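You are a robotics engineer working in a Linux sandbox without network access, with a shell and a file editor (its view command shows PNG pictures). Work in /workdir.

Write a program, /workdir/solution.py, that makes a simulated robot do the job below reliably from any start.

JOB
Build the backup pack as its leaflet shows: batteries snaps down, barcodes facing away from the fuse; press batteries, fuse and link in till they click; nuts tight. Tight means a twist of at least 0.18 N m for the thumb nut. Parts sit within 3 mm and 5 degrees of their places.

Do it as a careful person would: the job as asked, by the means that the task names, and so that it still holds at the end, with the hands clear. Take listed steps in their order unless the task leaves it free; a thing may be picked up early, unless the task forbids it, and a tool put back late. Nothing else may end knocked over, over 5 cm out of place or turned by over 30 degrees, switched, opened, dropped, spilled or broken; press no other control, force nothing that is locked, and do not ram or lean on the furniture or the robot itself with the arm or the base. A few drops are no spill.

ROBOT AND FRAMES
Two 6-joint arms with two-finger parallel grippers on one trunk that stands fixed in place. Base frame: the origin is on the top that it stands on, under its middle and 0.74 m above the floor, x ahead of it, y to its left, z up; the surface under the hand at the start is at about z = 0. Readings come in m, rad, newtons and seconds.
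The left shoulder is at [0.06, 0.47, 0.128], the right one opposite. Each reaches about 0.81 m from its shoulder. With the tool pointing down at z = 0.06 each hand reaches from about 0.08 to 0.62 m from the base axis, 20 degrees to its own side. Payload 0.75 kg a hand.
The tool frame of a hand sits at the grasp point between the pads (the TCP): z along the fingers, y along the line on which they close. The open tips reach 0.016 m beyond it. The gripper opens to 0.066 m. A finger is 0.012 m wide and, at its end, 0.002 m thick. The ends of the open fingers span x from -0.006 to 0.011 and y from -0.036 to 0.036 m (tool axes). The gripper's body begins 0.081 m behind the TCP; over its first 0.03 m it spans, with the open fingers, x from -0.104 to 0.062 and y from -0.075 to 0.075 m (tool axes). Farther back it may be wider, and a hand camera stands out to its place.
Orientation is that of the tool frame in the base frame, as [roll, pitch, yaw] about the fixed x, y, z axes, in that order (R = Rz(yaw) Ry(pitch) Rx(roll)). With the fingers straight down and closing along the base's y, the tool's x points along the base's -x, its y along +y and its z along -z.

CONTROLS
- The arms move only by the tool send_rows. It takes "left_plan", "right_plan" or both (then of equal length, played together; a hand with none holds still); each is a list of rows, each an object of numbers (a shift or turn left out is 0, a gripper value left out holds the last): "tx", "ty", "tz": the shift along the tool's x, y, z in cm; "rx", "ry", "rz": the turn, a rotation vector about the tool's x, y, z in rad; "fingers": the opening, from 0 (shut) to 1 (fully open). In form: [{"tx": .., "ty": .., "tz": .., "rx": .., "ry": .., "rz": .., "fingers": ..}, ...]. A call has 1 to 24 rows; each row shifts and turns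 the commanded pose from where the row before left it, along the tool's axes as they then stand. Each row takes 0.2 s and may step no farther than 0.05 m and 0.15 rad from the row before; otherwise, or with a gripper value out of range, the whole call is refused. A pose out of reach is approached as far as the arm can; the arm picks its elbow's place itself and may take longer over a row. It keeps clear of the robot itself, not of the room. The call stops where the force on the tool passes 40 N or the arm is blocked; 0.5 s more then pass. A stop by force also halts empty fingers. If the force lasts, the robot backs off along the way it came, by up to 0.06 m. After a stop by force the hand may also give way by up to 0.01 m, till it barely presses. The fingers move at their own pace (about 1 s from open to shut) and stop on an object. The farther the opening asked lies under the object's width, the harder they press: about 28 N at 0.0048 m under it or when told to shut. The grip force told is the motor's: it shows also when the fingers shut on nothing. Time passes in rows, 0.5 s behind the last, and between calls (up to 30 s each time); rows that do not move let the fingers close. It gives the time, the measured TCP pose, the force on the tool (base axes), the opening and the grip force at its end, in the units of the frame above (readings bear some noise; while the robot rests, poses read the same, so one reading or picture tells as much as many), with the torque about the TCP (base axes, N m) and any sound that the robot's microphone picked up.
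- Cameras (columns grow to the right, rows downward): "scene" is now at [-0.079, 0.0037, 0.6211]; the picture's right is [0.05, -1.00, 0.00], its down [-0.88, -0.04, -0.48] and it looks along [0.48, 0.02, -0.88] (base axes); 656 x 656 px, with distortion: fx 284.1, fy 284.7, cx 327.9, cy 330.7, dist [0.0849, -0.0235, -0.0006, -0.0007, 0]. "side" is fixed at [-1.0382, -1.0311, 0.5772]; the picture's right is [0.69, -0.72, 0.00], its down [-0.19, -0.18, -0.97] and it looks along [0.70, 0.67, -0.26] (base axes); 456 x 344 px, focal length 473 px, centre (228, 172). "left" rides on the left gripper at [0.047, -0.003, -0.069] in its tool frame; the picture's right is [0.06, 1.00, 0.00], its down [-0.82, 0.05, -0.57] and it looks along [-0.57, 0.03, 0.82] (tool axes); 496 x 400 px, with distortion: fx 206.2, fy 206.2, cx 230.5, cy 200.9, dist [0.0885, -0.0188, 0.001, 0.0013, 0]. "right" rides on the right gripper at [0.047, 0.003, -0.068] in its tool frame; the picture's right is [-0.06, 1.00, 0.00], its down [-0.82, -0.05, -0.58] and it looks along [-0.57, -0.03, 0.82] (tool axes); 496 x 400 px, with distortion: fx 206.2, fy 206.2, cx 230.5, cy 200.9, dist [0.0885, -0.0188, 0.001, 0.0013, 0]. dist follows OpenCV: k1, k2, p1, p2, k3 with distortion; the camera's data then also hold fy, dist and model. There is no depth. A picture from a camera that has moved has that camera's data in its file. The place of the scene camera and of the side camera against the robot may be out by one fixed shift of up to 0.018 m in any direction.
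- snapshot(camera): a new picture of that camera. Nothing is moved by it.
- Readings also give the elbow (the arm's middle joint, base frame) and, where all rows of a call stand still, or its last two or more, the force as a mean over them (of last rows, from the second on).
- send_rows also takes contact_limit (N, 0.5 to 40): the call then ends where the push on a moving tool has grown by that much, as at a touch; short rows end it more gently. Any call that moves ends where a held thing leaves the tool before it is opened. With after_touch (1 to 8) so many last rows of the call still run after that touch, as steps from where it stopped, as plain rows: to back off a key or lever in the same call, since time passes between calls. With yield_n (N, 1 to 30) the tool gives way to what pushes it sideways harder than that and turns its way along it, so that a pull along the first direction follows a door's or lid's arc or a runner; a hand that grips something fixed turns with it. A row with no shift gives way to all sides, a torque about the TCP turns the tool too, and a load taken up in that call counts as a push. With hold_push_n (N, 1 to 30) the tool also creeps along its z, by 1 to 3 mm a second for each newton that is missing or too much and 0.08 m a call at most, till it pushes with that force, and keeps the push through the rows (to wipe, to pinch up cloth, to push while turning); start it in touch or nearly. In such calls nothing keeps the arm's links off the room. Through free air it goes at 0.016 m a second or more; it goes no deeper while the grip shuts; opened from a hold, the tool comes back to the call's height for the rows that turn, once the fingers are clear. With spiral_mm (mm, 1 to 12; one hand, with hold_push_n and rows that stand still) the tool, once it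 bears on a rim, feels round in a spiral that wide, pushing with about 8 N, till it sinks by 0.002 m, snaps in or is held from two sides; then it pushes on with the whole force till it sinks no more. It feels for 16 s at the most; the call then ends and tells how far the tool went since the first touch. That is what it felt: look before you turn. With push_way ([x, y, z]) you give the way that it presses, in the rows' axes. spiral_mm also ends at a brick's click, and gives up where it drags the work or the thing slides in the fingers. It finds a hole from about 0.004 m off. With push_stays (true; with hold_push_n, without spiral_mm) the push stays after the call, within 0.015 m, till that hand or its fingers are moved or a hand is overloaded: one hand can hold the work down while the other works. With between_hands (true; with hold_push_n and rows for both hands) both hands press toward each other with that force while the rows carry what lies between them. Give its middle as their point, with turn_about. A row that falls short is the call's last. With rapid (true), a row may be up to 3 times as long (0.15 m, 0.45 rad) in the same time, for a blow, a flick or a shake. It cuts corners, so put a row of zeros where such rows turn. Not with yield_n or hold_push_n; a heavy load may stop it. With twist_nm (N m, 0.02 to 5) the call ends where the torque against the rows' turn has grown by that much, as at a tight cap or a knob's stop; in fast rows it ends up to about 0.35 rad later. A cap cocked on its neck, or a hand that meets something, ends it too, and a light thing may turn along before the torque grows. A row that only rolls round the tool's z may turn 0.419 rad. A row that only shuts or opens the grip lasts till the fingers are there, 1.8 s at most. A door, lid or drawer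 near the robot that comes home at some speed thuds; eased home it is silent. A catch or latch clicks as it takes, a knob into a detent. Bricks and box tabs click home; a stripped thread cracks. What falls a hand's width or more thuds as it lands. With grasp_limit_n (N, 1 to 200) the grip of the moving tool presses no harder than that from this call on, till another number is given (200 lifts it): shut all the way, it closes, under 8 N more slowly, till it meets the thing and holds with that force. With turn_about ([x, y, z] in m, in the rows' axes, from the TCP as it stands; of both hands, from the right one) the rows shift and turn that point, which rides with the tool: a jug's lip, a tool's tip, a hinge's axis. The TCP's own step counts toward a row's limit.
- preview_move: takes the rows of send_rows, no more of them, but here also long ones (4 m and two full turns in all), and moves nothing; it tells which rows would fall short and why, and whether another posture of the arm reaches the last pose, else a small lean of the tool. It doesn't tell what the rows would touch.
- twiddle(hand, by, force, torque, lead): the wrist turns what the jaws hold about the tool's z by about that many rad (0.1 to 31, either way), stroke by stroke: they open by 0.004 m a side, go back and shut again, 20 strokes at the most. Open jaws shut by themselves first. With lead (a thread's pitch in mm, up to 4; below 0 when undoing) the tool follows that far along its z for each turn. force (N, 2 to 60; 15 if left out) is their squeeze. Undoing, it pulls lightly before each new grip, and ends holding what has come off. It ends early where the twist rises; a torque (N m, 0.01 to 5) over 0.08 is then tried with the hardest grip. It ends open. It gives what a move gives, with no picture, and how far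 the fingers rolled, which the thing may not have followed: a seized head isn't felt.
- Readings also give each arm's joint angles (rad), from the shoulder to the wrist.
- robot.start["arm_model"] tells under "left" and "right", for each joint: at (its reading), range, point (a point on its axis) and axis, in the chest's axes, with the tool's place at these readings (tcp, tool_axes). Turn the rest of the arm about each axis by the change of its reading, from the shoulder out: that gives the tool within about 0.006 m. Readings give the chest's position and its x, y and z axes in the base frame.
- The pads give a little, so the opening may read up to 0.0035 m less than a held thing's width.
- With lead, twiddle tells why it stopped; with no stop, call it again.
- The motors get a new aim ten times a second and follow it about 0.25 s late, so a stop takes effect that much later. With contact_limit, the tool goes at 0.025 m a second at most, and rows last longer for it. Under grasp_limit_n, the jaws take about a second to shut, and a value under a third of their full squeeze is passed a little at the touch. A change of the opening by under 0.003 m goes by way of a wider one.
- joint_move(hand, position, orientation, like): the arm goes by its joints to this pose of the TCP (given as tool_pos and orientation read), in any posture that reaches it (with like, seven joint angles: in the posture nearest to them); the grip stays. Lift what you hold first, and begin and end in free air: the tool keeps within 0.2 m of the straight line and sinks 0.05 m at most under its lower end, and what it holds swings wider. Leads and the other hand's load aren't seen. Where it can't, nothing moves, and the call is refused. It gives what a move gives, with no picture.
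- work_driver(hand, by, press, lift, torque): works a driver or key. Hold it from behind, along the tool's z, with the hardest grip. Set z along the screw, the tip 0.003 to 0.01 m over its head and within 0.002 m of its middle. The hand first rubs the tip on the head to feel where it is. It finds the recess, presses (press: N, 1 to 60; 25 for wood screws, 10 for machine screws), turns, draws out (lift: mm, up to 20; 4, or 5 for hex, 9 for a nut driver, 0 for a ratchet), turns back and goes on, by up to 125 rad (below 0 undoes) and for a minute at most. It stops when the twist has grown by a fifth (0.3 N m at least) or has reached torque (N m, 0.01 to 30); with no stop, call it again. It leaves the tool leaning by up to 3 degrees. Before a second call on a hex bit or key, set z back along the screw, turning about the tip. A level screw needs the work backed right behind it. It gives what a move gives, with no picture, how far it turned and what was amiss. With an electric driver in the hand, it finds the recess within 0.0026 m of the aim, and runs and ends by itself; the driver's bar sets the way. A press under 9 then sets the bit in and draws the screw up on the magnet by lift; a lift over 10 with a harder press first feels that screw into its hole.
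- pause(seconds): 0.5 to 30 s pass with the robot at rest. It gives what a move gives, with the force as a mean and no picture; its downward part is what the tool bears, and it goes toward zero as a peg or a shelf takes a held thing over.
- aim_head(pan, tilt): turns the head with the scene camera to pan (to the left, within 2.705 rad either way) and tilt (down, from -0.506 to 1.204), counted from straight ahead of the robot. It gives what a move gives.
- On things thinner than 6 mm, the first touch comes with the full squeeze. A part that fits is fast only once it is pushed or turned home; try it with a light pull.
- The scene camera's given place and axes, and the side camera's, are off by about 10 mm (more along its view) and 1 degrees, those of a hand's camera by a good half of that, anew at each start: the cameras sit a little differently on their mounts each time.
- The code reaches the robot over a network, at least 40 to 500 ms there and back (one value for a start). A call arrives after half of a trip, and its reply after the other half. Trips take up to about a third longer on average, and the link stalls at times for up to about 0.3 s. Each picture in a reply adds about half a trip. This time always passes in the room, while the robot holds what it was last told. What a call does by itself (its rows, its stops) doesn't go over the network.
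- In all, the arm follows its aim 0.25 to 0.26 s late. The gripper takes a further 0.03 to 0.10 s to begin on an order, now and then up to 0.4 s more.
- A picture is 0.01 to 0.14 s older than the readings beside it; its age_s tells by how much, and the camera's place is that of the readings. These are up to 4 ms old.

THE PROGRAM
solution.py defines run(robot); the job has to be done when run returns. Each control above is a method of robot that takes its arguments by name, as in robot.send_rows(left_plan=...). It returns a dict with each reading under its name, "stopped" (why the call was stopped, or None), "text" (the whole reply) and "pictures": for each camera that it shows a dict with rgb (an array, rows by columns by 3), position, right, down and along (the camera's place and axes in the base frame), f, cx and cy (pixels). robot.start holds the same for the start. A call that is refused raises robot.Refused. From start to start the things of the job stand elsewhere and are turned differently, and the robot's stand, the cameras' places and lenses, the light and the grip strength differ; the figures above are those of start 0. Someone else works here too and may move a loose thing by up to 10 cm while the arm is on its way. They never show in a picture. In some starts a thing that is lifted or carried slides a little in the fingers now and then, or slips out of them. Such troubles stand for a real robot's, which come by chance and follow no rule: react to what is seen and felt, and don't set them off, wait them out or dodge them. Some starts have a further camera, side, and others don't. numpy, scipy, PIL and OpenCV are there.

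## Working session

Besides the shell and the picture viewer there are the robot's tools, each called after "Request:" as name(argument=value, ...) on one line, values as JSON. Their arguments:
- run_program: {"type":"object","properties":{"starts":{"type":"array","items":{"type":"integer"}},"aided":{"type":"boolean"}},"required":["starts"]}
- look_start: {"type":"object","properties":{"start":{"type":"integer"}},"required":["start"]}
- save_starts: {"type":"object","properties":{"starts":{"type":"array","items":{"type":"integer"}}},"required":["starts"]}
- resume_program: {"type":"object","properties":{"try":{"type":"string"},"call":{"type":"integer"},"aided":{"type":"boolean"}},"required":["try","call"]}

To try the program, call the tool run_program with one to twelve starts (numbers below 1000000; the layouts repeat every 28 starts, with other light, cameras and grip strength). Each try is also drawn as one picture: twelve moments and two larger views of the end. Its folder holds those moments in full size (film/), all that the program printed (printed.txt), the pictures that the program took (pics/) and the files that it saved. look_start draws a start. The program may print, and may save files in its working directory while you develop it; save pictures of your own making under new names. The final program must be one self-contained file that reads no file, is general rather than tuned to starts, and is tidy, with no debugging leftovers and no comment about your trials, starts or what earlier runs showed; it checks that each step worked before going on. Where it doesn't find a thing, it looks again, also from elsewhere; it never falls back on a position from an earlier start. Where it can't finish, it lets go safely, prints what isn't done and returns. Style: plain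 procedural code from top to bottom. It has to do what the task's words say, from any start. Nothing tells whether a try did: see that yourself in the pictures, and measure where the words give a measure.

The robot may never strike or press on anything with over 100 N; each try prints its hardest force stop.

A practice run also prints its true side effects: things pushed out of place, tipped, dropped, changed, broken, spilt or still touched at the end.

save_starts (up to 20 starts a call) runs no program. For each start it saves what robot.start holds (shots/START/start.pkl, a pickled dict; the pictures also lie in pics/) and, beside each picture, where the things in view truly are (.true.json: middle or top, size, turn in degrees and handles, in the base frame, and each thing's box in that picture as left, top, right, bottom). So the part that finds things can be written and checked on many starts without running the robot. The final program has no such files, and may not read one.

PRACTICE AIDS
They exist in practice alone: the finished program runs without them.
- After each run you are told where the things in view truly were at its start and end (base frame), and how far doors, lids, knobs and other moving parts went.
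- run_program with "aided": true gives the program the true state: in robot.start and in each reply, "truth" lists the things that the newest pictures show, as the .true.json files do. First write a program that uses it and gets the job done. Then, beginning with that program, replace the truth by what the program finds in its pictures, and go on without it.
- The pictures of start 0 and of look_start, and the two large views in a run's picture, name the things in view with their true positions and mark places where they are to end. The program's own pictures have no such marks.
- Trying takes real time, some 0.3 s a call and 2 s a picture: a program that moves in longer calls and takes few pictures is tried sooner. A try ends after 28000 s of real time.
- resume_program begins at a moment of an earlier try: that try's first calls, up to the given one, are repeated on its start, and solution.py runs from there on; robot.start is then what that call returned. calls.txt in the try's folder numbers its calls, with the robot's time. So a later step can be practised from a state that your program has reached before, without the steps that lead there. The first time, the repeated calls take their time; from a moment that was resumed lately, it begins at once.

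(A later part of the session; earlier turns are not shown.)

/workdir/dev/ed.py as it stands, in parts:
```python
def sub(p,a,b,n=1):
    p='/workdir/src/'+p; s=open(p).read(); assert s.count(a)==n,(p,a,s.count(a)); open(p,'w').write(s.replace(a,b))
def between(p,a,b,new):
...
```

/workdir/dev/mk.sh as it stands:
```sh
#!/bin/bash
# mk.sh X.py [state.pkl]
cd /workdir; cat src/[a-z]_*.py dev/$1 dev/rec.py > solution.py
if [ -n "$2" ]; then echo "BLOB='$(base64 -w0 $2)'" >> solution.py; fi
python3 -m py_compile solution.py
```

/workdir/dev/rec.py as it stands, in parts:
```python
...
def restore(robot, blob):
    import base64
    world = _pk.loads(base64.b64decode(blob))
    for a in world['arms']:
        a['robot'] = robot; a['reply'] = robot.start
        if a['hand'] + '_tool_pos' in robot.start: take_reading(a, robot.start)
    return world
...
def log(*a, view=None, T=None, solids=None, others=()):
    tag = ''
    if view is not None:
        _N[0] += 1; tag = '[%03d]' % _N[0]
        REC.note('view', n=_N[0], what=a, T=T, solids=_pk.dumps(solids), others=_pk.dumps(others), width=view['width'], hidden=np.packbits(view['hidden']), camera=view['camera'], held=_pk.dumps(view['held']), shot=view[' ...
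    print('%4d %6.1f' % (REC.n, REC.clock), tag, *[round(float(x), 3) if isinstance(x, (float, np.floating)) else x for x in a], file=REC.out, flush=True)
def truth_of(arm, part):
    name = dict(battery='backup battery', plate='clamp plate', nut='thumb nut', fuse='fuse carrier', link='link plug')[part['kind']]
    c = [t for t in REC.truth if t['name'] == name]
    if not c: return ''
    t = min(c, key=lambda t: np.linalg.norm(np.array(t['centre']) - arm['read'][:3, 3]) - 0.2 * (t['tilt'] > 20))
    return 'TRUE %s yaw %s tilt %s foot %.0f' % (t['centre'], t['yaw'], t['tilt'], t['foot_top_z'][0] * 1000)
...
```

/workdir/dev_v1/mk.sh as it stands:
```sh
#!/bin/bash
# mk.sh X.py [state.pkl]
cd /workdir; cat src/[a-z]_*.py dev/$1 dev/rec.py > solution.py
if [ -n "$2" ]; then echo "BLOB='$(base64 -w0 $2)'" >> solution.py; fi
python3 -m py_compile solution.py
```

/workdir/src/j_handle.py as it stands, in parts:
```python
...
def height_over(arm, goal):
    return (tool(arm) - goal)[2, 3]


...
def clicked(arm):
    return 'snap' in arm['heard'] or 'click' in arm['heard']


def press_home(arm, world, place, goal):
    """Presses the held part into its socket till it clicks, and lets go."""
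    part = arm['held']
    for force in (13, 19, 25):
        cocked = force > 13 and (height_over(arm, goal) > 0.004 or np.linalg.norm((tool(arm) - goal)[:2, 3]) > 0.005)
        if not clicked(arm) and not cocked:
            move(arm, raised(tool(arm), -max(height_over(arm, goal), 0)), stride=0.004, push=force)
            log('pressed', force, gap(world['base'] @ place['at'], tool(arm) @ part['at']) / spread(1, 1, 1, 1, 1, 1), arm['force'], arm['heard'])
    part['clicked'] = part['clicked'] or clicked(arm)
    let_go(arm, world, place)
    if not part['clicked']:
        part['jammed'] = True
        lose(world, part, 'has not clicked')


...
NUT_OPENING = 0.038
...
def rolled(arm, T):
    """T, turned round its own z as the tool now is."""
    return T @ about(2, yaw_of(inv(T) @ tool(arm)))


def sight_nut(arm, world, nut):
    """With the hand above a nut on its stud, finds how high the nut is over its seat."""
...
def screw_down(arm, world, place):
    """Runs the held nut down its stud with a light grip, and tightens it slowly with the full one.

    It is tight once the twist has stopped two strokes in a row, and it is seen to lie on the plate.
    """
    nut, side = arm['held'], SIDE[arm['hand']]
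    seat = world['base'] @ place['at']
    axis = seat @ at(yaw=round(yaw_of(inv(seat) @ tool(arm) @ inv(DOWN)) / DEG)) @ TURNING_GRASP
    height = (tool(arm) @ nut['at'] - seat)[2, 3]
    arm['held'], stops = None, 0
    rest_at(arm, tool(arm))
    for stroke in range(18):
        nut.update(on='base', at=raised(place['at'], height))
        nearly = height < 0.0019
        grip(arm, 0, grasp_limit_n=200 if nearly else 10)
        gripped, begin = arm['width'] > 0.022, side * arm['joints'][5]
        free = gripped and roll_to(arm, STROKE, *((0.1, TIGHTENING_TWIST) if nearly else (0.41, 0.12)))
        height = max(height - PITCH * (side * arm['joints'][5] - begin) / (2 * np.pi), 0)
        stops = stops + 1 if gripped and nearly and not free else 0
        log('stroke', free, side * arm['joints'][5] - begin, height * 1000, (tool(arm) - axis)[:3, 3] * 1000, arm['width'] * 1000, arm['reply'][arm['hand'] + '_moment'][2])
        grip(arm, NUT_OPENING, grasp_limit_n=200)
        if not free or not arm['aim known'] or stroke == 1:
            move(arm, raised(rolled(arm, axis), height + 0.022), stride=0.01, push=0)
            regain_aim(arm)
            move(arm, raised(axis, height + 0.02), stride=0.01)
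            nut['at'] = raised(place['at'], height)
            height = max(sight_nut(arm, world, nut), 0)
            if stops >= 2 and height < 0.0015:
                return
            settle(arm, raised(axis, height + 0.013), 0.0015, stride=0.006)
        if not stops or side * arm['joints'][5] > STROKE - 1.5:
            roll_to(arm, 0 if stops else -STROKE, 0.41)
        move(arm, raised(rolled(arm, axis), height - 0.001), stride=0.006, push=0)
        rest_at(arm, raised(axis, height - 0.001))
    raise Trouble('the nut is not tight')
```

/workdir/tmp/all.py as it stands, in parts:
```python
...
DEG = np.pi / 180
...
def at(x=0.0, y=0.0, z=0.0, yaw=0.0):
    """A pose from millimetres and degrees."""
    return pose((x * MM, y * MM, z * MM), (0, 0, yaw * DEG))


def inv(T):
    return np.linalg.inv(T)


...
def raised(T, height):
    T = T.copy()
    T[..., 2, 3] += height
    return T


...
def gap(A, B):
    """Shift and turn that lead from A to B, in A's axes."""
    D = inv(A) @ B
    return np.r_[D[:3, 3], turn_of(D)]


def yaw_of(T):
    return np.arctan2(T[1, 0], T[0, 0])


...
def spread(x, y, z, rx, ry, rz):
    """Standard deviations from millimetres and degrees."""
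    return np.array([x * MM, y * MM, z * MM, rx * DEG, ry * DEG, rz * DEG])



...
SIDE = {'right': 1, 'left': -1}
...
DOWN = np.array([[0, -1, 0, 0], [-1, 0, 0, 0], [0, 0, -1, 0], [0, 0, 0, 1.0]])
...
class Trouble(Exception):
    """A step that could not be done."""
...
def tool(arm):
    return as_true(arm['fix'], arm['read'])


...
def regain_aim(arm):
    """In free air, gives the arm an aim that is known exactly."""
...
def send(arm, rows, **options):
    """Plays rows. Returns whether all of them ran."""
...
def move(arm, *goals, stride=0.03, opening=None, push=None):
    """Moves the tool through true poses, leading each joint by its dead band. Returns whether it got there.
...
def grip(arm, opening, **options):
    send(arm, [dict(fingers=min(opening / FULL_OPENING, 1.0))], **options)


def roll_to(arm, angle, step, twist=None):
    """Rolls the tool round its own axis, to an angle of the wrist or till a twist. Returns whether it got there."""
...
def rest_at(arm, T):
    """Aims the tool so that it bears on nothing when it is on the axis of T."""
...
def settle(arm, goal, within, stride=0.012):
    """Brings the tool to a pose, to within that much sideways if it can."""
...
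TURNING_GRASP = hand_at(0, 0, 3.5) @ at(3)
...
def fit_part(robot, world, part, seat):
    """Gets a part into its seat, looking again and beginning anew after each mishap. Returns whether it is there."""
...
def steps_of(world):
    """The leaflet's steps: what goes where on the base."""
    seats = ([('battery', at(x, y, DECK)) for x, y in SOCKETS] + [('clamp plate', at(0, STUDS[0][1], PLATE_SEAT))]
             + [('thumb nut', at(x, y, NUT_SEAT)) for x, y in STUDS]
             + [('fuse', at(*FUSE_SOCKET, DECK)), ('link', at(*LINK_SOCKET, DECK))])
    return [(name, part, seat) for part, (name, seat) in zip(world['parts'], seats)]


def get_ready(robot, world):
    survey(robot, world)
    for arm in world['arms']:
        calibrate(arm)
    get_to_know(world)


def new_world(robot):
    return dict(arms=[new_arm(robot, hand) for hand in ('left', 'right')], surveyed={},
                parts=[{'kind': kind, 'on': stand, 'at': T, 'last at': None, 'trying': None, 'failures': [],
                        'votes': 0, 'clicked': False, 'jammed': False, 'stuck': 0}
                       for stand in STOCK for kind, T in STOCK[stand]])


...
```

```bash
cd /workdir; sed -n 128,226p runs/035_start101/log.txt | grep -v settle | cut -c1-190; echo ......; sed -n 305,358p runs/035_start101/log.txt | grep -v settle | cut -c1-190
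```

```text
 105  161.1  barcode -0.358 [0.22 0.35] 0.617
 105  161.1  CHECKPOINT step4 cpu 23
 107  165.5 [065] sight battery board 0.794 210 [-0.12  0.02  0.11  0.1  -0.02 -0.05] unlike 0.063
 107  165.5 [066] part battery 0.981 36 0.685 [-0.01 -0.03 -0.01 -0.15  0.02  0.62]
 107  165.5  barcode -0.478 [0.01 0.44] 0.024
 107  165.5  plan battery left total 11.745 first 11.745 base seat [-44.   -0.9  22. ] w 16.9 26.9 tip [ 0.78 -0.   37.1 ] lean 14.895 15.0
 109  170.6 [067] sight battery board 0.669 184 [ 0.04 -1.03 -0.87 -0.88 -0.12 -0.02] unlike 0.214
 109  170.6 [068] part battery 0.988 63 0.85 [-0.06 -0.19 -0.02 -0.53  0.22  0.89]
 111  173.4 [069] sight battery board 0.654 209 [ 0.17  0.09 -0.03 -0.03 -0.06  0.04] unlike 0.038
 111  173.4 [070] part battery 0.91 72 0.873 [-0.   -0.11 -0.04 -0.23 -0.02 -0.29]
 113  177.2  at grasp [ 0.92 -1.04  0.59  0.09  0.2   0.2 ] [-0.5 -0.4  1. ]
 114  178.4  gripped 16.1 [ 1.24 -0.57  1.08  0.15  0.13 -0.08] [ 0.5 -1.2  4.6]
 118  187.4 [071] held battery 0.588 62 [-1.14  0.07  2.41  0.01 -7.18 -0.15]
 118  187.4 [072] sight base 0.868 408 [-0.06 -0.67  0.47  0.63  0.3   0.21] unlike 0.223
 120  190.0 [073] held battery 0.654 67 [-0.38 -0.32  1.58  0.1  -6.11  0.15]
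 120  190.0 [074] sight base 0.853 419 [0.1  0.25 0.87 0.49 0.08 0.21] unlike 0.079
 122  192.2 [075] held battery 0.626 64 [-2.01  0.33  4.17 -0.08 -6.22 -0.16]
 122  192.2 [076] sight base 0.841 413 [-0.07 -0.2  -0.46  0.    0.17 -0.  ] unlike 0.008
 125  197.2  entered battery [-0.14  0.11  7.36  0.21  0.16 -0.32] [-0.8  1.5  4.7] TRUE [0.17, 0.042, 0.058] yaw -85.0 tilt 7 foot 32
 126  199.2  pressed 13 [ 4.31  0.38  7.18  0.35 -1.11 -0.69] [-0.4  4.4 17.4] 
 129  202.6  TROUBLE the battery has not clicked
 131  206.8 [077] stand base 0.814 [175.25   7.79 -12.17] -84.496
 131  206.8 [078] stand battery board 0.96 [154.58 293.8   -5.46] -94.408
 131  206.8 [079] stand parts board 0.877 [ 160.02 -230.08  -11.18] -86.198
 131  206.8 [080] stand leaflet 0.73 [297.11  36.18  -2.  ] -94.067
 131  206.8 [081] scene [  0.89   9.1  -20.56   1.48   0.14   0.12]
 131  206.8 [082] spots [array([167.,  62.,  44.]), array([-114.,   18.,   12.])]
 134  218.4 [083] sight base 0.81 502 [ 0.17 -0.35 -0.42 -0.74  0.17 -0.12] unlike 0.112
 136  223.5 [084] sight base 0.736 313 [ 2.8   0.07 -0.65 -0.18 -0.31 -0.17] unlike 0.266
 138  227.1 [085] sight base 0.708 292 [-2.08 -0.24  0.15  0.45 -0.28  0.14] unlike 0.152
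 140  230.7 [086] sight base 0.812 410 [ 0.11 -0.5  -0.38  0.38 -0.11 -0.03] unlike 0.044
 140  230.7 [087] locate battery [(0.78, 0.75, 0, 66), (0.78, 0.75, 0, 66), (0.73, 0.67, 0, 67), (0.81, 0.61, 0, 113)]
 140  230.7  barcode 0.253 [0.06 0.35] 0.167
 140  230.7  barcode -0.446 [0.29 0.32] 0.924
 140  230.7  FOUND battery base [163.55  58.98  46.81] [-0.1   0.91  0.39] TRUE [0.169, 0.052, 0.046] yaw -84.0 tilt 68 foot 25
 140  230.7  plan battery left total 14.559 first 6.273 base as it is [ 63.66 -24.58  35.51] w 16.9 26.9 tip [-2.97  0.   32.61] lean 15.605 15.605
 142  264.5 [088] sight base 0.845 376 [-2.1  -0.33 -0.1  -0.38 -0.19  0.29] unlike 0.117
 142  264.5 [089] part battery 0.977 72 0.812 [ 0.01 -0.06 -0.05  0.05  0.01 -0.83]
 144  266.5 [090] sight base 0.84 400 [-0.19 -0.03 -0.02 -0.09 -0.13  0.14] unlike 0.024
 144  266.5 [091] part battery 0.969 83 0.835 [ 0.03 -0.06 -0.06  0.01 -0.1   0.24]
 146  269.9  at grasp [-0.29  1.59  0.98 -0.24 -0.07  0.12] [ 0.5 -0.3  0.7]
 147  271.3  gripped 15.9 [-0.65  1.29  2.02 -0.18  0.05  0.12] [-0.7 -1.2  3. ]
 150  277.9 [092] held battery 0.694 53 [-0.31  0.18  0.09 -0.02  0.02 -0.01]
 150  277.9 [093] sight base 0.698 187 [-0.32  0.29  0.29  0.41 -0.37  0.36] unlike 0.205
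 152  280.9 [094] held battery 0.78 60 [-0.32  0.19  0.08  0.02  0.02 -0.07]
 152  280.9 [095] sight base 0.776 116 [ 0.13 -0.01  0.11  0.07  0.24 -0.14] unlike 0.066
 155  285.7  put down [-1.87  0.56 -2.16  0.35 -0.03 -0.02] [-0.6  0.7  2.4]
 160  293.6 [096] stand base 0.841 [175.05   7.75 -11.79] -84.424
 160  293.6 [097] stand battery board 0.961 [154.57 293.79  -5.45] -94.442
 160  293.6 [098] stand parts board 0.875 [ 159.99 -230.05  -11.11] -86.192
 160  293.6 [099] stand leaflet 0.727 [296.98  36.18  -1.9 ] -94.057
 160  293.6 [100] scene [  0.83   9.11 -20.59   1.51   0.13   0.12]
 160  293.6 [101] spots [array([138., -79.,  32.])]
 163  305.5 [102] sight base 0.833 502 [ 0.93  0.69  1.58 -0.81  0.35 -0.07] unlike 0.253
 165  310.7 [103] sight base 0.789 286 [ 2.3  -0.43  1.05 -0.38  0.05  0.16] unlike 0.245
 167  314.2 [104] sight base 0.684 223 [ 2.98 -1.46 -0.28 -0.5   0.14  0.13] unlike 0.163
 169  317.8 [105] sight base 0.698 269 [ 3.86 -1.46  0.61 -0.37 -0.23  0.09] unlike 0.071
 169  317.8 [106] locate battery [(0.82, 0.79, 0, 90), (0.82, 0.79, 0, 90), (0.78, 0.71, 0, 88), (0.7, 0.7, 0, 90)]
 169  317.8  barcode -0.421 [0.24 0.25] 0.964
 169  317.8  barcode 0.279 [0.02 0.29] 0.056
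 169  317.8  FOUND battery base [137.93 -76.1   34.84] [-0.62 -0.79 -0.01] TRUE [0.143, -0.082, 0.034] yaw 43.0 tilt 90 foot 21
 169  317.8  plan battery right total 14.588 first 9.106 base upright [ 80.53 -40.04  22.  ] w 16.9 26.9 tip [-2.12  0.   30.88] lean 45.356 45.0
 171  338.8 [107] sight base 0.8 308 [ 6.31 -0.37 -2.68 -1.74 -0.57  1.09] unlike 0.16
 171  338.8 [108] part battery 0.995 54 0.781 [ 0.09  0.13 -0.02  0.15  0.24  0.16]
 173  342.0 [109] sight base 0.71 347 [ 0.4   1.22 -0.91 -0.22 -0.1  -0.32] unlike 0.053
 173  342.0 [110] part battery 0.869 92 0.893 [-0.14 -0.29  0.08  0.5  -0.12 -0.28]
 175  345.3  at grasp [-0.09  1.23  0.97  0.1   0.36  0.07] [0.7 0.9 0.8]
 176  346.5  gripped 16.2 [-0.03 -0.34  2.07  0.42  0.07  0.08] [-1.5 -0.5  1.2]
 180  355.2 [111] held battery 0.824 100 [ 0.13 -0.08  1.87  0.04  7.13 -0.12]
 180  355.2 [112] sight base 0.897 280 [ 4.19 -2.36 -3.72 -1.55 -0.67  1.23] unlike 0.173
 182  358.2 [113] held battery 0.801 98 [ 0.37 -0.09  1.34 -0.    7.15 -0.12]
 182  358.2 [114] sight base 0.894 365 [-0.23  0.68  0.89  0.31  0.37 -0.59] unlike 0.097
 184  362.0  put down [-0.65  1.27 -1.69  0.24 -0.11 -0.15] [0.4 0.7 2.5]
 187  365.6  plan battery right total 5.483 first 5.483 base seat [-44.   -0.9  22. ] w 26.1 36.1 tip [ 0.  0. 37.] lean 0.0 0.0
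 190  375.7 [115] sight base 0.739 271 [ 0.35  1.1   0.78 -0.3   0.33 -0.13] unlike 0.118
 190  375.7 [116] part battery 0.784 47 0.861 [-2.1  -3.18 -0.03 -0.21 -0.03  0.65]
 192  377.7 [117] sight base 0.833 310 [-0.06 -0.04  0.12  0.03 -0.05 -0.08] unlike 0.02
 192  377.7 [118] part battery 0.823 55 0.875 [ 0.09 -0.18 -0.08 -0.13 -0.16 -0.03]
 192  377.7  barcode -0.346 [0.22 0.23] 0.976
 194  380.8  at grasp [-0.74 -0.58  0.17  0.17  0.02  0.15] [-0.1  0.5  1.2]
 195  381.8  gripped 25.3 [-0.94 -0.67  0.57  0.03 -0.27  0.66] [-0.1  0.9  5.7]
 198  386.4 [119] held battery 0.764 44 [-0.12  0.06  0.01 -0.13 -0.03  0.01]
 198  386.4 [120] sight base 0.85 300 [-0.08  0.98  1.22 -0.12 -0.11  0.17] unlike 0.106
 200  390.2  entered battery [ 0.22 -0.5   8.39  0.01  0.19 -0.01] [0.1 0.9 3. ] TRUE [0.17, 0.045, 0.054] yaw -84.0 tilt 1 foot 30
 201  392.4   > send_rows ['heard: snap']
 201  392.4  pressed 13 [-0.09 -0.32 -0.61  0.07  0.31 -0.12] [ 0.   1.5 12.1] snap
 205  395.8 [121] sight base 0.822 373 [ 0.06 -0.26  0.19  0.12  0.1   0.08] unlike 0.004
 205  395.8 [122] part battery 0.97 51 0.904 [-0.05 -0.33 -0.02  0.11 -0.01 -0.03]
 205  395.8  SEATED battery [ 0.27 -0.07 -0.02  0.02  0.11 -0.03] TRUE [0.17, 0.045, 0.045] yaw -84.0 tilt 1 foot 21
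......
 324  596.9  CHECKPOINT step8 cpu 116
 324  596.9  plan nut right total 13.182 first 6.583 base upright [  3.  -44.   22.1] w 27.0 37.0 tip [0.  0.  4.5] lean 0.0 0.0
 326  619.8 [153] sight parts board 0.567 58 [-0.99 -2.6  -0.31 -0.79  0.37  0.92] unlike 0.249
 326  619.8 [154] part nut 0.887 40 0.929 [-0.02 -0.07 -0.01 -0.02 -0.03 -0.03]
 328  622.6 [155] sight parts board 0.2 32 [ 1.14  0.88  0.15  0.16 -0.04 -0.76] unlike 0.073
 328  622.6 [156] part nut 0.0 0 0.0 [0. 0. 0. 0. 0. 0.]
 330  624.5 [157] sight parts board 0.215 34 [ 0.9   0.99  0.15  0.18 -0.01 -0.76] unlike 0.072
 330  624.5 [158] part nut 0.0 0 0.0 [0. 0. 0. 0. 0. 0.]
 330  624.5  TROUBLE the nut is not where it was
 332  629.4 [159] stand base 0.83 [175.1    7.49 -12.52] -84.756
 332  629.4 [160] stand battery board 0.974 [154.5  293.83  -5.34] -94.427
 332  629.4 [161] stand parts board 0.757 [ 158.74 -228.48   -9.24] -85.924
 332  629.4 [162] stand leaflet 0.732 [297.09  36.16  -1.95] -94.061
 332  629.4 [163] scene [  1.14   8.78 -21.37   0.46   0.46   0.15]
 332  629.4 [164] spots [array([292., -81.,  28.]), array([ 161., -228.,   16.])]
 335  639.9 [165] sight parts board 0.688 125 [ 0.12  1.03  0.5   0.42 -0.27 -0.08] unlike 0.245
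 337  644.1 [166] sight parts board 0.67 136 [-2.74  2.    0.32  0.8   0.77 -0.53] unlike 0.187
 339  649.5 [167] sight parts board 0.707 146 [ 0.08  0.06 -0.39  0.03 -0.05  0.14] unlike 0.038
 341  653.7 [168] sight parts board 0.736 157 [ 1.18 -0.21  0.15 -0.   -0.4  -0.32] unlike 0.153
 341  653.7 [169] locate nut [(0.8, 0.89, 0, 1), (0.8, 0.89, 0, 1), (0.59, 0.89, 0, 179)]
 341  653.7  FOUND nut parts board [ 161.02 -229.4    15.76] [-0.02 -0.    1.  ] TRUE [0.204, -0.078, 0.082] yaw 25.0 tilt 0 foot 75
 341  653.7  plan nut right total 12.968 first 6.37 base upright [  3.  -44.   22.1] w 27.0 37.0 tip [0.  0.  4.5] lean 1.294 0.0
 343  679.0 [170] sight parts board 0.702 186 [ 0.48 -0.82 -0.28 -0.19  0.09  0.  ] unlike 0.043
 343  679.0 [171] part nut 0.823 60 0.937 [-0.18 -0.   -0.02  0.01 -0.05 -0.27]
 345  682.0  at grasp [-0.25 -0.76 -0.21  0.12 -0.04  0.1 ] [0.5 0.1 2. ]
 346  683.0  gripped 25.8 [ 0.07 -0.84  0.08  0.01  0.07  0.16] [0.6 0.1 5. ]
 350  691.7 [172] held nut 0.792 51 [-0.18  0.02  0.04  0.01 -0.   -0.  ]
 350  691.7 [173] sight base 0.873 284 [-0.43 -1.59 -0.7   0.65 -0.14 -0.09] unlike 0.181
 352  694.3 [174] held nut 0.788 51 [-0.14  0.01  0.03  0.   -0.01 -0.  ]
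 352  694.3 [175] sight base 0.646 207 [-0.71  0.73 -0.04  0.07 -0.18 -0.32] unlike 0.065
 354  698.9  put down [ 0.46  0.07 -0.08 -0.01 -0.05  0.04] [ 1.1 -1.7  7.4]
 357  702.3  plan nut left total 6.599 first 6.599 base seat [-82.  20.  75.] w 27.0 37.0 tip [0.  3.  3.5] lean 0.0 0.0
 361  718.5 [176] sight base 0.51 296 [-0.08 -0.6   0.04  0.44  0.04  0.07] unlike 0.062
 361  718.5 [177] part nut 0.827 61 0.926 [-1.89  0.28 -0.05  0.01 -0.1   0.09]
 363  722.9  at grasp [ 1.71 -0.42 -0.03  0.46  0.09  0.19] [ 0.  -0.4  0.8]
 364  724.3  gripped 24.3 [ 0.88 -0.1   1.07  0.29 -0.25  0.08] [0.5 1.7 5.2]
 367  728.1 [178] held nut 0.928 57 [-1.3  -0.09 -0.1   0.   -0.02  0.01]
 367  728.1 [179] sight base 0.829 185 [ 0.67 -1.05  0.31  0.51  0.15  0.05] unlike 0.059
 372  734.7  entered nut [-2.64 -0.59 10.21 -0.21  0.76  0.02] [-0.7  1.6 11.1] TRUE [0.188, 0.082, 0.092] yaw -64.0 tilt 1 foot 85
 375  736.9 [180] held nut 0.942 57 [-1.46 -0.07 -0.16 -0.01 -0.03  0.01]
 375  736.9 [181] sight base 0.859 202 [ 0.26 -0.42  0.57  0.21  0.32  0.05] unlike 0.005
 378  741.9  entered nut [-1.98 -0.48  9.39 -0.14  0.67 -0.02] [-0.7  1.  12.3] TRUE [0.187, 0.082, 0.092] yaw -63.0 tilt 1 foot 85
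 381  744.1 [182] held nut 0.939 57 [-1.52 -0.06 -0.18 -0.01 -0.04  0.01]
 381  744.1 [183] sight base 0.854 203 [ 0.19  0.11  0.27  0.05  0.03 -0.06] unlike 0.006
```

```bash
cd /workdir/dev; cat ov.py; python3 ov.py 35_101 71 73 75 153 155 156 && echo ok; cat ../src/h_look.py
```

```text
"""ov.py run n1+n2 ... : overlays into tmp/m.png"""
from tools import *
N=noted(sys.argv[1]); ims=[]; s=float(os.environ.get('S',1.0)); crop=eval(os.environ.get('CROP','None'))
for a in sys.argv[2:]:
    items=[]
    for n,c in zip(a.split('+'),[(0,255,0),(255,0,255),(0,255,255),(255,255,0)]):
        v,T,so,ot=view_n(N,int(n))
        if T is not None and not os.environ.get('RAW'): items.append((T,so,ot,c))
    ims.append(draw(v,items,s=s,crop=crop))
mont(ims,'/workdir/tmp/m.png',int(os.environ.get('C',min(len(ims),2 if len(ims)==4 else 3))),sys.argv[2:])
ok


# ---------------------------------------------------------------- what the cameras tell

def place_of(world, part):
    return world[part['on']] @ part['at']


def solids_of(world, stand, but=None):
    """A stand with the parts that are on it, in its own frame."""
    return STANDS[stand] + [solid for part in world['parts'] if part['on'] == stand and part is not but
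                            for solid in placed(part['at'], PARTS[part['kind']])]


def surroundings(world, but=None, stands=STANDS):
    return [solid for stand in stands for solid in placed(world[stand], solids_of(world, stand, but))]


def scene_view(robot):
    return view_of(robot.snapshot(camera='scene')['pictures']['scene'])


def find_stand(view, world, stand, around, radius):
    """A stand's pose from the scene camera, or None."""
    T, share, _ = search(view, around, solids_of(world, stand), spread(30, 30, 15, 0.7, 0.7, 10),
                         radius=radius, yaws=range(-42, 43, 7), tries=6)
    log('stand', stand, share, T[:3, 3] / MM, yaw_of(T) / DEG, view=view, T=T, solids=solids_of(world, stand))
    if share < 0.35:
        return None
    eye = view['camera'][:3, 3]
    return pose((eye + (T[:3, 3] - eye) * eye[2] / (eye[2] - T[2, 3])) * [1, 1, 0], (0, 0, yaw_of(T)))


def calibrate(arm):
    """Finds how the hand's camera sits on its mount."""
    views = []
    for opening in (0.025, FULL_OPENING, 0.035, 0.055, 0.015, 0.045):
        grip(arm, opening)
        views.append(view_of(arm['robot'].snapshot(camera=arm['hand'])['pictures'][arm['hand']], arm['width']))
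        if len(views) % 2 == 0:
            arm['mount'], share = fit_mount(views[-2:], inv(arm['read']) @ views[-1]['camera'])
            log('calibrate', share)
            if share > 0.7:
                return
    raise Trouble(f"the {arm['hand']} camera does not show its fingers")


def align(arm, view):
    """Sets a hand's picture where the hand is now known to be."""
    view['camera'] = tool(arm) @ arm['mount']
    part = arm['held']
    if part:
        view['held'] = [dict(solid, colour='held') for solid in placed(tool(arm) @ part['at'], PARTS[part['kind']])]


def hand_view(arm):
    view = view_of(arm['robot'].snapshot(camera=arm['hand'])['pictures'][arm['hand']], arm['width'])
    hide_fingers(view, arm['mount'])
    align(arm, view)
    return view


def nearest_fix(arm, T):
    """The fix that was taken in the pose most like T, and how unlike that was (m)."""
    ranked = [(np.linalg.norm((fix['tool'] - T)[:3, 3]) + np.linalg.norm(gap(fix['tool'], T)[3:] * [0.2, 0.2, 0.1])
               + 0.0005 * age, fix) for age, fix in enumerate(arm['fixes'][::-1])]
    return min(ranked, key=lambda r: r[0], default=(1.0, arm['fix']))[::-1]


def sight_stand(arm, view, world, stand):
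    """Puts the arm's reading right from its picture of a stand, or of all where that one hardly shows.

    Returns whether they were seen.
    """
    pivot = world[stand].copy()
    pivot[:3, 3] = tool(arm)[:3, 3]
    solids = placed(inv(pivot), surroundings(world, stands=[stand]))
    if len(outline(view, pivot, solids)['points']) < 130:
        solids = placed(inv(pivot), surroundings(world, stands=WORK_STANDS))
    unlike = nearest_fix(arm, tool(arm))[1]
    T, share, count = pivot, 0.0, 0
    if unlike < 0.4:
        T, share, count = fit_near(view, pivot, solids, spread(2, 2, 1.2, 0.7, 0.7, 0.7) * max(1, unlike / 0.12))
    if share < 0.68:
        found = search(view, pivot, solids, spread(15, 15, 8, 3, 3, 4), radius=0.04)
        if found[1] > share + 0.05 and found[2] > count:
            T, share, count = found
    log('sight', stand, share, count, gap(pivot, T) / spread(1, 1, 1, 1, 1, 1), 'unlike', unlike, view=view, T=T, solids=solids)
    if share < 0.45 or count < 45 or np.linalg.norm(gap(pivot, T)[3:5]) > 10 * DEG:
        return False
    true = pivot @ inv(T) @ tool(arm)
    arm['fix'] = dict(stand=stand, tool=true, shift=(true - arm['read'])[:3, 3],
                      skew=true[:3, :3] @ arm['read'][:3, :3].T)
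    arm['fixes'].append(arm['fix'])
    align(arm, view)
    return True


def sight_part(view, world, part, sigma):
    """Refines the pose of a part that is not held from a hand's picture. Returns whether it was seen."""
    kind, others = part['kind'], surroundings(world, part)
    middle = pose(carry(place_of(world, part), [PARTS[kind][0]['middle']])[0])
    solids = placed(inv(middle) @ place_of(world, part), PARTS[kind])
    T, share, count = fit_near(view, middle, solids, sigma, others)
    seen = T @ inv(middle) @ place_of(world, part)
    match = colour_match([view], seen, kind, others)
    log('part', kind, share, count, match, gap(middle, T) / spread(1, 1, 1, 1, 1, 1), view=view, T=T, solids=solids, others=others)
    if share < 0.35 or count < 10 or match < 0.45:
        return False
    part['at'] = inv(world[part['on']]) @ seen
    return True


def fit_held(view, pads, solids):
    """Where a part is that was grasped at the pads: still there, or slid down between them and perhaps tipped."""
    T, share, count = fit([view], pads, solids, spread(0.8, 0.4, 0.3, 0.5, 0.3, 0.7), reaches=(5, 3, 2, 2))
    down = unit(-pads[2, :3] * [1, 0, 1])
    for way in (np.array([0, 0, 1]), down)[:2 if abs(down[0]) > 0.1 else 1]:
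        for slide, tip in product(range(0, 19, 3), (0, 5, -5)):
            start = pads @ pose(way * slide * MM, (0, tip * DEG, 0))
            found = fit([view], start, solids, spread(0.5, 0.4, 2, 0.5, 1.5, 0.7), reaches=(5, 3, 2, 2))
            moved = gap(pads, found[0]) / spread(1, 1, 1, 1, 1, 1)
            rating = found[1] - 0.05 - 0.015 * np.sum(np.cross(moved[:3], way) ** 2) - 0.002 * moved[4] ** 2
            if rating > share and found[2] > 0.6 * count and moved[:3] @ way > -1:
                T, share, count = found[0], rating, found[2]
    for x, z in product(range(-9, 10, 3), repeat=2) if share < 0.5 else ():
        found = fit([view], pads @ at(x, 0, z), solids, spread(2, 0.4, 2, 0.5, 2, 0.7), reaches=(5, 3, 2, 2))
        rating = found[1] - 0.1 - np.sum((gap(pads, found[0]) / spread(30, 30, 30, 25, 25, 25)) ** 2)
        if rating > share and found[2] >= count:
            T, share, count = found[0], rating, found[2]
    return T, share, count


def sight_held(arm, view):
    """Finds how the part sits between the pads. Returns whether it was seen."""
    part, pads = arm['held'], tool(arm) @ PADS
    solids = placed(inv(PADS) @ part['grasped at'], PARTS[part['kind']])
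    T, share, count = fit_held(dict(view, held=[]), pads, solids)
    log('held', part['kind'], share, count, gap(pads, T) / spread(1, 1, 1, 1, 1, 1), view=dict(view, held=[]), T=T, solids=solids)
    if share < 0.4:
        return False
    part['at'] = inv(tool(arm)) @ T @ inv(PADS) @ part['grasped at']
    align(arm, view)
    return True


def faces_camera(camera, T):
    """How squarely a battery's side with the barcode faces a camera (below 0: its other side does)."""
    return unit(carry(inv(T @ at(z=30)), [camera[:3, 3]]))[0, 1]


def barcode_vote(view, T, others):
    """1 where a picture shows that a battery at T has its barcode along y, -1 where it has not, else 0.

    The barcode's label is black on white, and so is far less teal than the side below it.
    """
    facing, eye = faces_camera(view['camera'], T), view['camera'][:3, 3]
    tints = []
    for low, high in ((31, 37), (19, 25)):
        x, z = np.meshgrid(np.linspace(-7, 7, 15), np.linspace(low, high, 5))
        points = carry(T, np.c_[x.ravel(), np.full(x.size, np.sign(facing) * 8.5), z.ravel()] * MM)
        pixels = pixels_of(view, np.eye(4), points)
        unhidden = first_hits(view, unit(points - eye), others)[1] > np.linalg.norm(points - eye, axis=1)
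        pixels = pixels[in_sight(view, pixels) & unhidden]
        if abs(facing) < 0.25 or len(pixels) < 45:
            return 0
        red, green, blue = sample(view['rgb'], pixels).mean(0)
        tints.append(1 - 2 * red / (green + blue))
    log('barcode', facing, np.array(tints), tints[0] / tints[1])
    if tints[1] < 0.1 or 0.25 < tints[0] / tints[1] < 0.45:
        return 0
    return int(np.sign(facing) * np.sign(0.35 - tints[0] / tints[1]))
```

View /workdir/tmp/m.png

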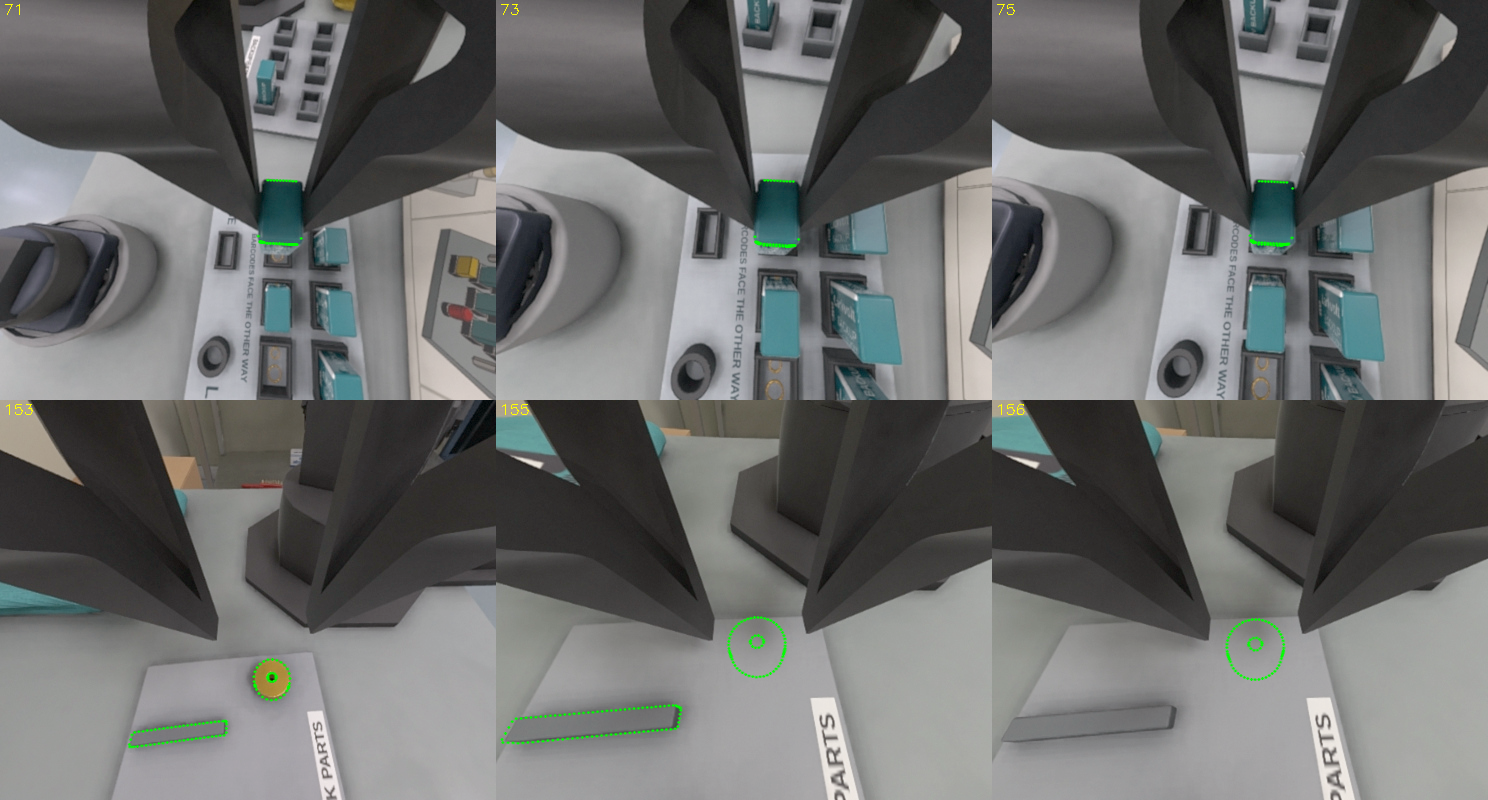

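```bash
cd /workdir; cp -r src src_v4; cat dev/ed.py; cat > dev/tq.py <<'EOF'

# ---- experiment: how far past its seat is a nut left, and what torque is that? ----
def measure(arm, world, nut, place):
    side = SIDE[arm['hand']]
    seat = world['base'] @ place
    axis = seat @ at(yaw=round(yaw_of(inv(seat) @ tool(arm) @ inv(DOWN)) / DEG)) @ TURNING_GRASP
    def look():
        move(arm, raised(rolled(arm, axis), 0.022), stride=0.01, push=0)
        regain_aim(arm)
        move(arm, raised(axis, 0.02), stride=0.01)
        sight_nut(arm, world, nut)
        y = float(truth_of(arm, nut).split('yaw')[1].split()[0])
        settle(arm, raised(axis, 0.013), 0.0015, stride=0.006)
        return y
    def turn(N, a, b):
        roll_to(arm, a, 0.41)
        move(arm, raised(rolled(arm, axis), -0.001), stride=0.006, push=0)
        rest_at(arm, raised(axis, -0.001))
        grip(arm, 0, grasp_limit_n=N)
        send(arm, [{}] * 3)
        ms = []
        for t in np.linspace(a, b, 7)[1:]:
            roll_to(arm, t, 0.1); ms.append(arm['reply'][arm['hand'] + '_moment'][2])
        f = arm['reply'][arm['hand'] + '_grasp_force']
        grip(arm, NUT_OPENING, grasp_limit_n=200)
        return N, f, ms
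    y0 = look(); out = []
    for N, a, b in ((200, 0.5, -0.4), (3, -0.8, 0.8), (8, -0.5, 0.5), (14, -0.5, 0.5), (20, -0.5, 0.5), (200, -0.4, 0.4)):
        r = turn(N, a, b)
        log('MEASURE', arm['hand'], *r, 'yaw from left tight', (look() - y0 + 180) % 360 - 180)
    move(arm, raised(axis, 0.03))

def run(robot):
    if 'BLOB' in globals():
        world = restore(robot, BLOB); first = _FIRST
    else:
        world = new_world(robot); get_ready(robot, world); first = 0
    for n, step in list(enumerate(steps_of(world)))[first:9]:
        if not fit_part(robot, world, *step[1:]): return
        if n >= 7:
            measure([a for a in world['arms'] if not a['parked']][0], world, *step[1:])
_FIRST = 7
EOF
python3 - <<'EOF'
import sys; sys.path.insert(0,'/workdir/dev')
from ed import *
import os; os.chdir('/workdir/src')
p='j_handle.py'; s=open(p).read()
s=s.replace("""    arm['held'], stops = None, 0
""","""    arm['held'], stops, snug = None, 0, False
""")
s=s.replace("""        nearly = height < 0.0019
""","""        nearly = snug or height < 0.0019
""")
s=s.replace("""            if stops >= 2 and height < 0.0015:
                return
""","""            snug = gripped and not free and height < 0.0028
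            if snug and stops >= 2:
                return
""")
s=s.replace('''    """Presses the held part into its socket till it clicks, and lets go."""
    part = arm['held']
    for force in (13, 19, 25):
        cocked = force > 13 and (height_over(arm, goal) > 0.004 or np.linalg.norm((tool(arm) - goal)[:2, 3]) > 0.005)
        if not clicked(arm) and not cocked:
            move(arm, raised(tool(arm), -max(height_over(arm, goal), 0)), stride=0.004, push=force)
            log('pressed', force, gap(world['base'] @ place['at'], tool(arm) @ part['at']) / spread(1, 1, 1, 1, 1, 1), arm['force'], arm['heard'])
''','''    """Presses the held part into its socket till it clicks, and lets go. One that catches on the rim is lifted off."""
    part = arm['held']
    for force in (13, 19, 25):
        if clicked(arm):
            break
        move(arm, raised(tool(arm), -max(height_over(arm, goal), 0)), stride=0.004, push=force)
        log('pressed', force, gap(world['base'] @ place['at'], tool(arm) @ part['at']) / spread(1, 1, 1, 1, 1, 1), arm['force'], arm['heard'])
        if height_over(arm, goal) > 0.0055 and not (clicked(arm) or part['clicked']):
            move(arm, raised(tool(arm), 0.02), stride=0.006, push=0)
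            raise Trouble(f"the {part['kind']} has caught on the rim of its socket")
''')
open(p,'w').write(s)
EOF
grep -h "pressed" runs/03[0-5]*/log.txt | awk '{ $1="";$2=""; print }' | grep -v snap | cut -c1-110 | head -40; grep -h "pressed" runs/03[0-5]*/log.txt | wc -l; grep -n "CHECKPOINT step7" runs/035_start10*/log.txt
```

```text
def sub(p,a,b,n=1):
    p='/workdir/src/'+p; s=open(p).read(); assert s.count(a)==n,(p,a,s.count(a)); open(p,'w').write(s.replace(a,b))
def between(p,a,b,new):
    p='/workdir/src/'+p; s=open(p).read(); i=s.index(a); j=s.index(b,i) if b else len(s); open(p,'w').write(s[:i]+new+s[j:])
  pressed 13 [ 1.62 0.67 2.38 0.49 -0.7 -0.16] [-1.9 4.8 16.5]
  pressed 19 [ 3.43 0.34 1.54 0.64 -1.28 -0.49] [-1.8 5.9 19. ]
  pressed 25 [ 4.38 0.56 1.16 0.95 -1.69 -0.68] [-1.1 5. 22.2]
  pressed 13 [ 1.45 0.36 1.4 0.63 0.39 -0.92] [-0.6 0.5 9.5]
  pressed 13 [ 2.35 0.17 5.88 0.09 -0.63 -0.26] [-0.4 4.2 19. ]
  pressed 19 [ 3.46 1.49 5.67 0.43 -0.91 -0.36] [-0.8 5.1 22.2]
  pressed 25 [ 4.01 2.68 5.17 0.7 -1.12 -0.56] [-2.1 4.2 24. ]
  pressed 13 [ 2.15 3.52 5.49 -0.03 -0.67 -1.11] [-0.7 6.7 19.2]
  pressed 19 [ 1.28 11.18 0.09 0.1 -0.75 -0.94] [-0.3 3.8 18.3]
  pressed 25 [ 1.32 11.08 0.19 -0.19 -0.29 -0.93] [-3.2 9.8 16.8]
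  pressed 13 [ 0.81 1.23 2.45 -0.04 -0.63 0.16] [ 0.2 1.4 15.7]
  pressed 13 [-0.96 9.69 4.56 1.43 0.26 -0.15] [ 2.4 0.5 13.3]
  pressed 19 [-1.1 11.87 3.48 2.47 -0.27 0.33] [-4.3 -8.1 19.4]
  pressed 25 [-1.57 12.5 3.62 3.46 -1.02 0.58] [-3.7 -9.3 22.9]
  pressed 13 [-1.97 -0.01 1.14 -0.05 0.52 -0.12] [-0.3 -3.2 15.7]
  pressed 19 [-4.04 -0.18 1.07 0.05 1.02 0.31] [-0.1 -3. 17.8]
  pressed 25 [-6.31 -0.88 0.62 0.16 1.71 0.51] [-0.4 -6.5 21.7]
  pressed 13 [-0.1 -0.31 2.72 -0.08 0.59 0.06] [-0.4 -2.2 16.9]
  pressed 13 [ 0.13 0. -0.59 4.66 -0.86 -1.01] [-0.1 -1.3 8.7]
  pressed 19 [ 0.13 0. -0.69 4.66 -0.86 -1.01] [-0.6 -3.8 10.9]
  pressed 25 [-0.05 -0.04 -0.59 4.72 -1.03 -1.02] [-1. -3.3 15.9]
  pressed 13 [ 4.31 0.38 7.18 0.35 -1.11 -0.69] [-0.4 4.4 17.4]
192
runs/035_start100/log.txt:185: 164  315.2  CHECKPOINT step7 cpu 34
runs/035_start101/log.txt:264: 240  451.4  CHECKPOINT step7 cpu 105
runs/035_start102/log.txt:193: 167  275.4  CHECKPOINT step7 cpu 50
runs/035_start103/log.txt:203: 186  315.8  CHECKPOINT step7 cpu 44
runs/035_start104/log.txt:199: 174  290.0  CHECKPOINT step7 cpu 50
runs/035_start105/log.txt:203: 181  286.2  CHECKPOINT step7 cpu 56
runs/035_start106/log.txt:187: 158  243.6  CHECKPOINT step7 cpu 35
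runs/035_start107/log.txt:187: 160  287.7  CHECKPOINT step7 cpu 36
```

```bash
cd /workdir/dev; python3 - <<'EOF'
from ed import *
sub('j_handle.py','''        if height_over(arm, goal) > 0.0055 and not (clicked(arm) or part['clicked']):
''','''        cocked = height_over(arm, goal) > 0.004 or np.linalg.norm((tool(arm) - goal)[:2, 3]) > 0.005
        if cocked and not (clicked(arm) or part['clicked']):
''')
EOF
cd ..; dev/mk.sh tq.py runs/035_start106/state_step7.pkl; sed -n 156,160p runs/035_start106/calls.txt | cut -c1-150
```

```text
156 242.2 s send_rows
157 243.6 s send_rows
158 243.7 s snapshot
159 253.9 s send_rows
160 254.0 s snapshot
```

Request:
resume_program(try="035_start106", call=158, aided=true)

```text
start 106: the program ran to its end; ended at 872 s after 402 calls; force stops 0; side effects: none; picture: runs/036_start106/film.png
truly, at the start (base frame, m): backup pack base middle [0.146, 0.025, 0.043], turned -89.0 degrees; clamp plate middle [0.161, -0.229, 0.028], turned -62.0 degrees; backup battery middle [0.195, 0.35, 0.032], turned -90.0 degrees; backup battery middle [0.195, 0.29, 0.032], turned 90.0 degrees; backup battery middle [0.195, 0.23, 0.032], turned -90.0 degrees; backup battery middle [0.14, 0.35, 0.032], turned 90.0 degrees; backup battery middle [0.14, 0.29, 0.032], turned -90.0 degrees; backup battery middle [0.14, 0.23, 0.032], turned -90.0 degrees; thumb nut middle [0.118, -0.286, 0.016], turned 118.0 degrees; thumb nut middle [0.14, -0.327, 0.016], turned 118.0 degrees; fuse carrier middle [0.071, -0.198, 0.025], turned -62.0 degrees; link plug middle [0.095, -0.244, 0.027], turned 118.0 degrees; backup pack leaflet middle [0.388, -0.05, 0.133], turned -84.0 degrees; yellow t-shirt middle [0.315, 0.519,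 0.011], its own corners (two of the hem, then the upper outer ends) [[0.435, 0.543, 0.013], [0.433, 0.478, 0.009], [0.347, 0.449, 0.009], [0.348, 0.592, 0.011]], the middle of its top edge [0.44, 0.522, 0.008], 27% lying open; vacuum head leaflet middle [0.621, 0.02, 0.133], turned -90.0 degrees; clamp board middle [0.132, -0.244, 0.009], turned -62.0 degrees
truly, at the end (base frame, m): backup pack base middle [0.146, 0.025, 0.043], turned -89.0 degrees; clamp plate middle [0.167, 0.024, 0.081], turned -89.0 degrees; backup battery middle [0.187, 0.026, 0.045], turned -89.0 degrees; backup battery middle [0.188, -0.018, 0.045], turned -89.0 degrees; backup battery middle [0.145, 0.069, 0.045], turned -90.0 degrees; backup battery middle [0.145, 0.025, 0.045], turned -89.0 degrees; backup battery middle [0.146, -0.019, 0.045], turned -89.0 degrees; thumb nut middle [0.167, -0.057, 0.082], turned 3.0 degrees; thumb nut middle [0.165, 0.107, 0.082], turned 174.0 degrees; fuse carrier middle [0.071, -0.198, 0.025], turned -62.0 degrees; link plug middle [0.096, -0.244, 0.027], turned 118.0 degrees; clamp board middle [0.132, -0.244, 0.009], turned -62.0 degrees; battery board middle [0.16, 0.29, 0.011], turned -90.0 degrees; teal t-shirt middle [0.365, -0.481, 0.011], its own corners (two of the hem, then the upper outer ends) [[0.485, -0.457, 0.013], [0.483, -0.522, 0.009], [0.397, -0.551, 0.009], [0.398, -0.408, 0.011]], the middle of its top edge [0.49, -0.478, 0.008], 28% lying open; backup pack leaflet middle [0.388, -0.05, 0.133], turned -84.0 degrees; box leaflet middle [0.621, -0.412, 0.133], turned -90.0 degrees
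```

```bash
cd /workdir; grep -E "MEASURE|stroke False|nut at|TROUBLE" runs/036_start106/log.txt | sed 's/np.float64//g' | cut -c1-200
```

```text
  26  289.1  nut at [81.8  19.94 79.82] TRUE [0.167, -0.057, 0.087] yaw -6.0 tilt 0 foot 80
  65  371.8  stroke False 3.502 0 [-1.69  0.25 -0.18] 24.1 -0.12
  70  376.9  nut at [81.94 19.99 74.73] TRUE [0.167, -0.057, 0.082] yaw 20.0 tilt 0 foot 75
  75  383.2  stroke False 0.113 0 [ 0.5   0.12 -1.17] 24.7 -0.42
  80  387.4  nut at [81.94 19.99 74.68] TRUE [0.167, -0.057, 0.082] yaw 16.0 tilt 0 foot 75
  84  390.7  nut at [81.92 19.98 74.61] TRUE [0.167, -0.057, 0.082] yaw 16.0 tilt 0 foot 75
 101  410.9  nut at [81.9  19.98 74.64] TRUE [0.167, -0.057, 0.082] yaw 28.0 tilt 0 foot 75
 102  412.7  MEASURE right 200 30.0 [-0.33, -0.2, -0.12, -0.18, -0.38, -0.24] yaw from left tight 12.0
 118  433.8  nut at [81.9  19.98 74.61] TRUE [0.167, -0.057, 0.082] yaw 28.0 tilt 0 foot 75
 119  435.9  MEASURE right 3 4.3 [-0.01, -0.08, 0.13, 0.04, -0.03, 0.07] yaw from left tight 12.0
 135  455.3  nut at [81.88 19.98 74.63] TRUE [0.167, -0.057, 0.082] yaw 27.0 tilt 0 foot 75
 136  457.0  MEASURE right 8 7.2 [0.06, 0.12, 0.13, 0.13, 0.0, 0.13] yaw from left tight 11.0
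 152  476.0  nut at [81.87 20.01 74.63] TRUE [0.167, -0.057, 0.082] yaw 26.0 tilt 0 foot 75
 153  477.9  MEASURE right 14 12.9 [0.12, 0.24, 0.2, 0.16, 0.02, 0.17] yaw from left tight 10.0
 169  496.5  nut at [81.85 20.01 74.64] TRUE [0.167, -0.057, 0.082] yaw 3.0 tilt 0 foot 75
 170  498.5  MEASURE right 20 18.1 [0.04, 0.15, 0.33, 0.22, 0.22, 0.26] yaw from left tight -13.0
 186  516.1  nut at [81.85 20.02 74.67] TRUE [0.167, -0.057, 0.082] yaw 2.0 tilt 0 foot 75
 187  518.0  MEASURE right 200 29.8 [0.26, 0.14, 0.06, 0.2, 0.48, 0.47] yaw from left tight -14.0
 239  628.4  nut at [-82.07  19.99  79.57] TRUE [0.165, 0.107, 0.087] yaw 63.0 tilt 0 foot 80
 279  714.8  stroke False 1.818 0 [-1.33  0.2  -0.52] 24.0 -0.17
 284  719.4  nut at [-82.03  20.02  74.82] TRUE [0.165, 0.107, 0.082] yaw -173.0 tilt 0 foot 75
 289  727.0  stroke False 0.356 0 [-1.51  0.84 -1.02] 24.0 -0.13
 294  731.5  nut at [-82.02  20.02  74.81] TRUE [0.165, 0.107, 0.082] yaw -174.0 tilt 0 foot 75
 298  735.4  nut at [-82.03  20.05  74.63] TRUE [0.165, 0.107, 0.082] yaw -174.0 tilt 0 foot 75
 315  755.2  nut at [-82.06  20.07  74.55] TRUE [0.165, 0.107, 0.083] yaw -124.0 tilt 0 foot 75
 316  757.1  MEASURE left 200 30.0 [-0.27, -0.17, -0.07, -0.04, -0.08, -0.06] yaw from left tight 50.0
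 332  779.8  nut at [-82.09  20.07  74.49] TRUE [0.165, 0.107, 0.082] yaw -161.0 tilt 0 foot 75
 333  782.0  MEASURE left 3 2.0 [0.09, 0.03, 0.01, 0.11, 0.07, 0.05] yaw from left tight 13.0
 349  802.9  nut at [-82.13  20.08  74.43] TRUE [0.165, 0.107, 0.082] yaw -165.0 tilt 0 foot 75
 350  805.0  MEASURE left 8 7.8 [0.19, 0.14, 0.14, 0.04, 0.06, 0.17] yaw from left tight 9.0
 366  825.1  nut at [-82.13  20.1   74.36] TRUE [0.165, 0.107, 0.082] yaw -171.0 tilt 0 foot 75
 367  827.1  MEASURE left 14 14.0 [0.27, 0.3, 0.26, 0.2, 0.1, 0.22] yaw from left tight 3.0
 383  847.5  nut at [-82.15  20.11  74.34] TRUE [0.165, 0.107, 0.082] yaw -173.0 tilt 0 foot 75
 384  849.4  MEASURE left 20 16.4 [0.16, 0.35, 0.24, 0.21, 0.17, 0.34] yaw from left tight 1.0
 400  868.6  nut at [-82.18  20.1   74.33] TRUE [0.165, 0.107, 0.082] yaw 174.0 tilt 0 foot 75
 401  870.7  MEASURE left 200 30.2 [0.35, 0.48, 0.48, 0.43, 0.39, 0.29] yaw from left tight -12.0
```

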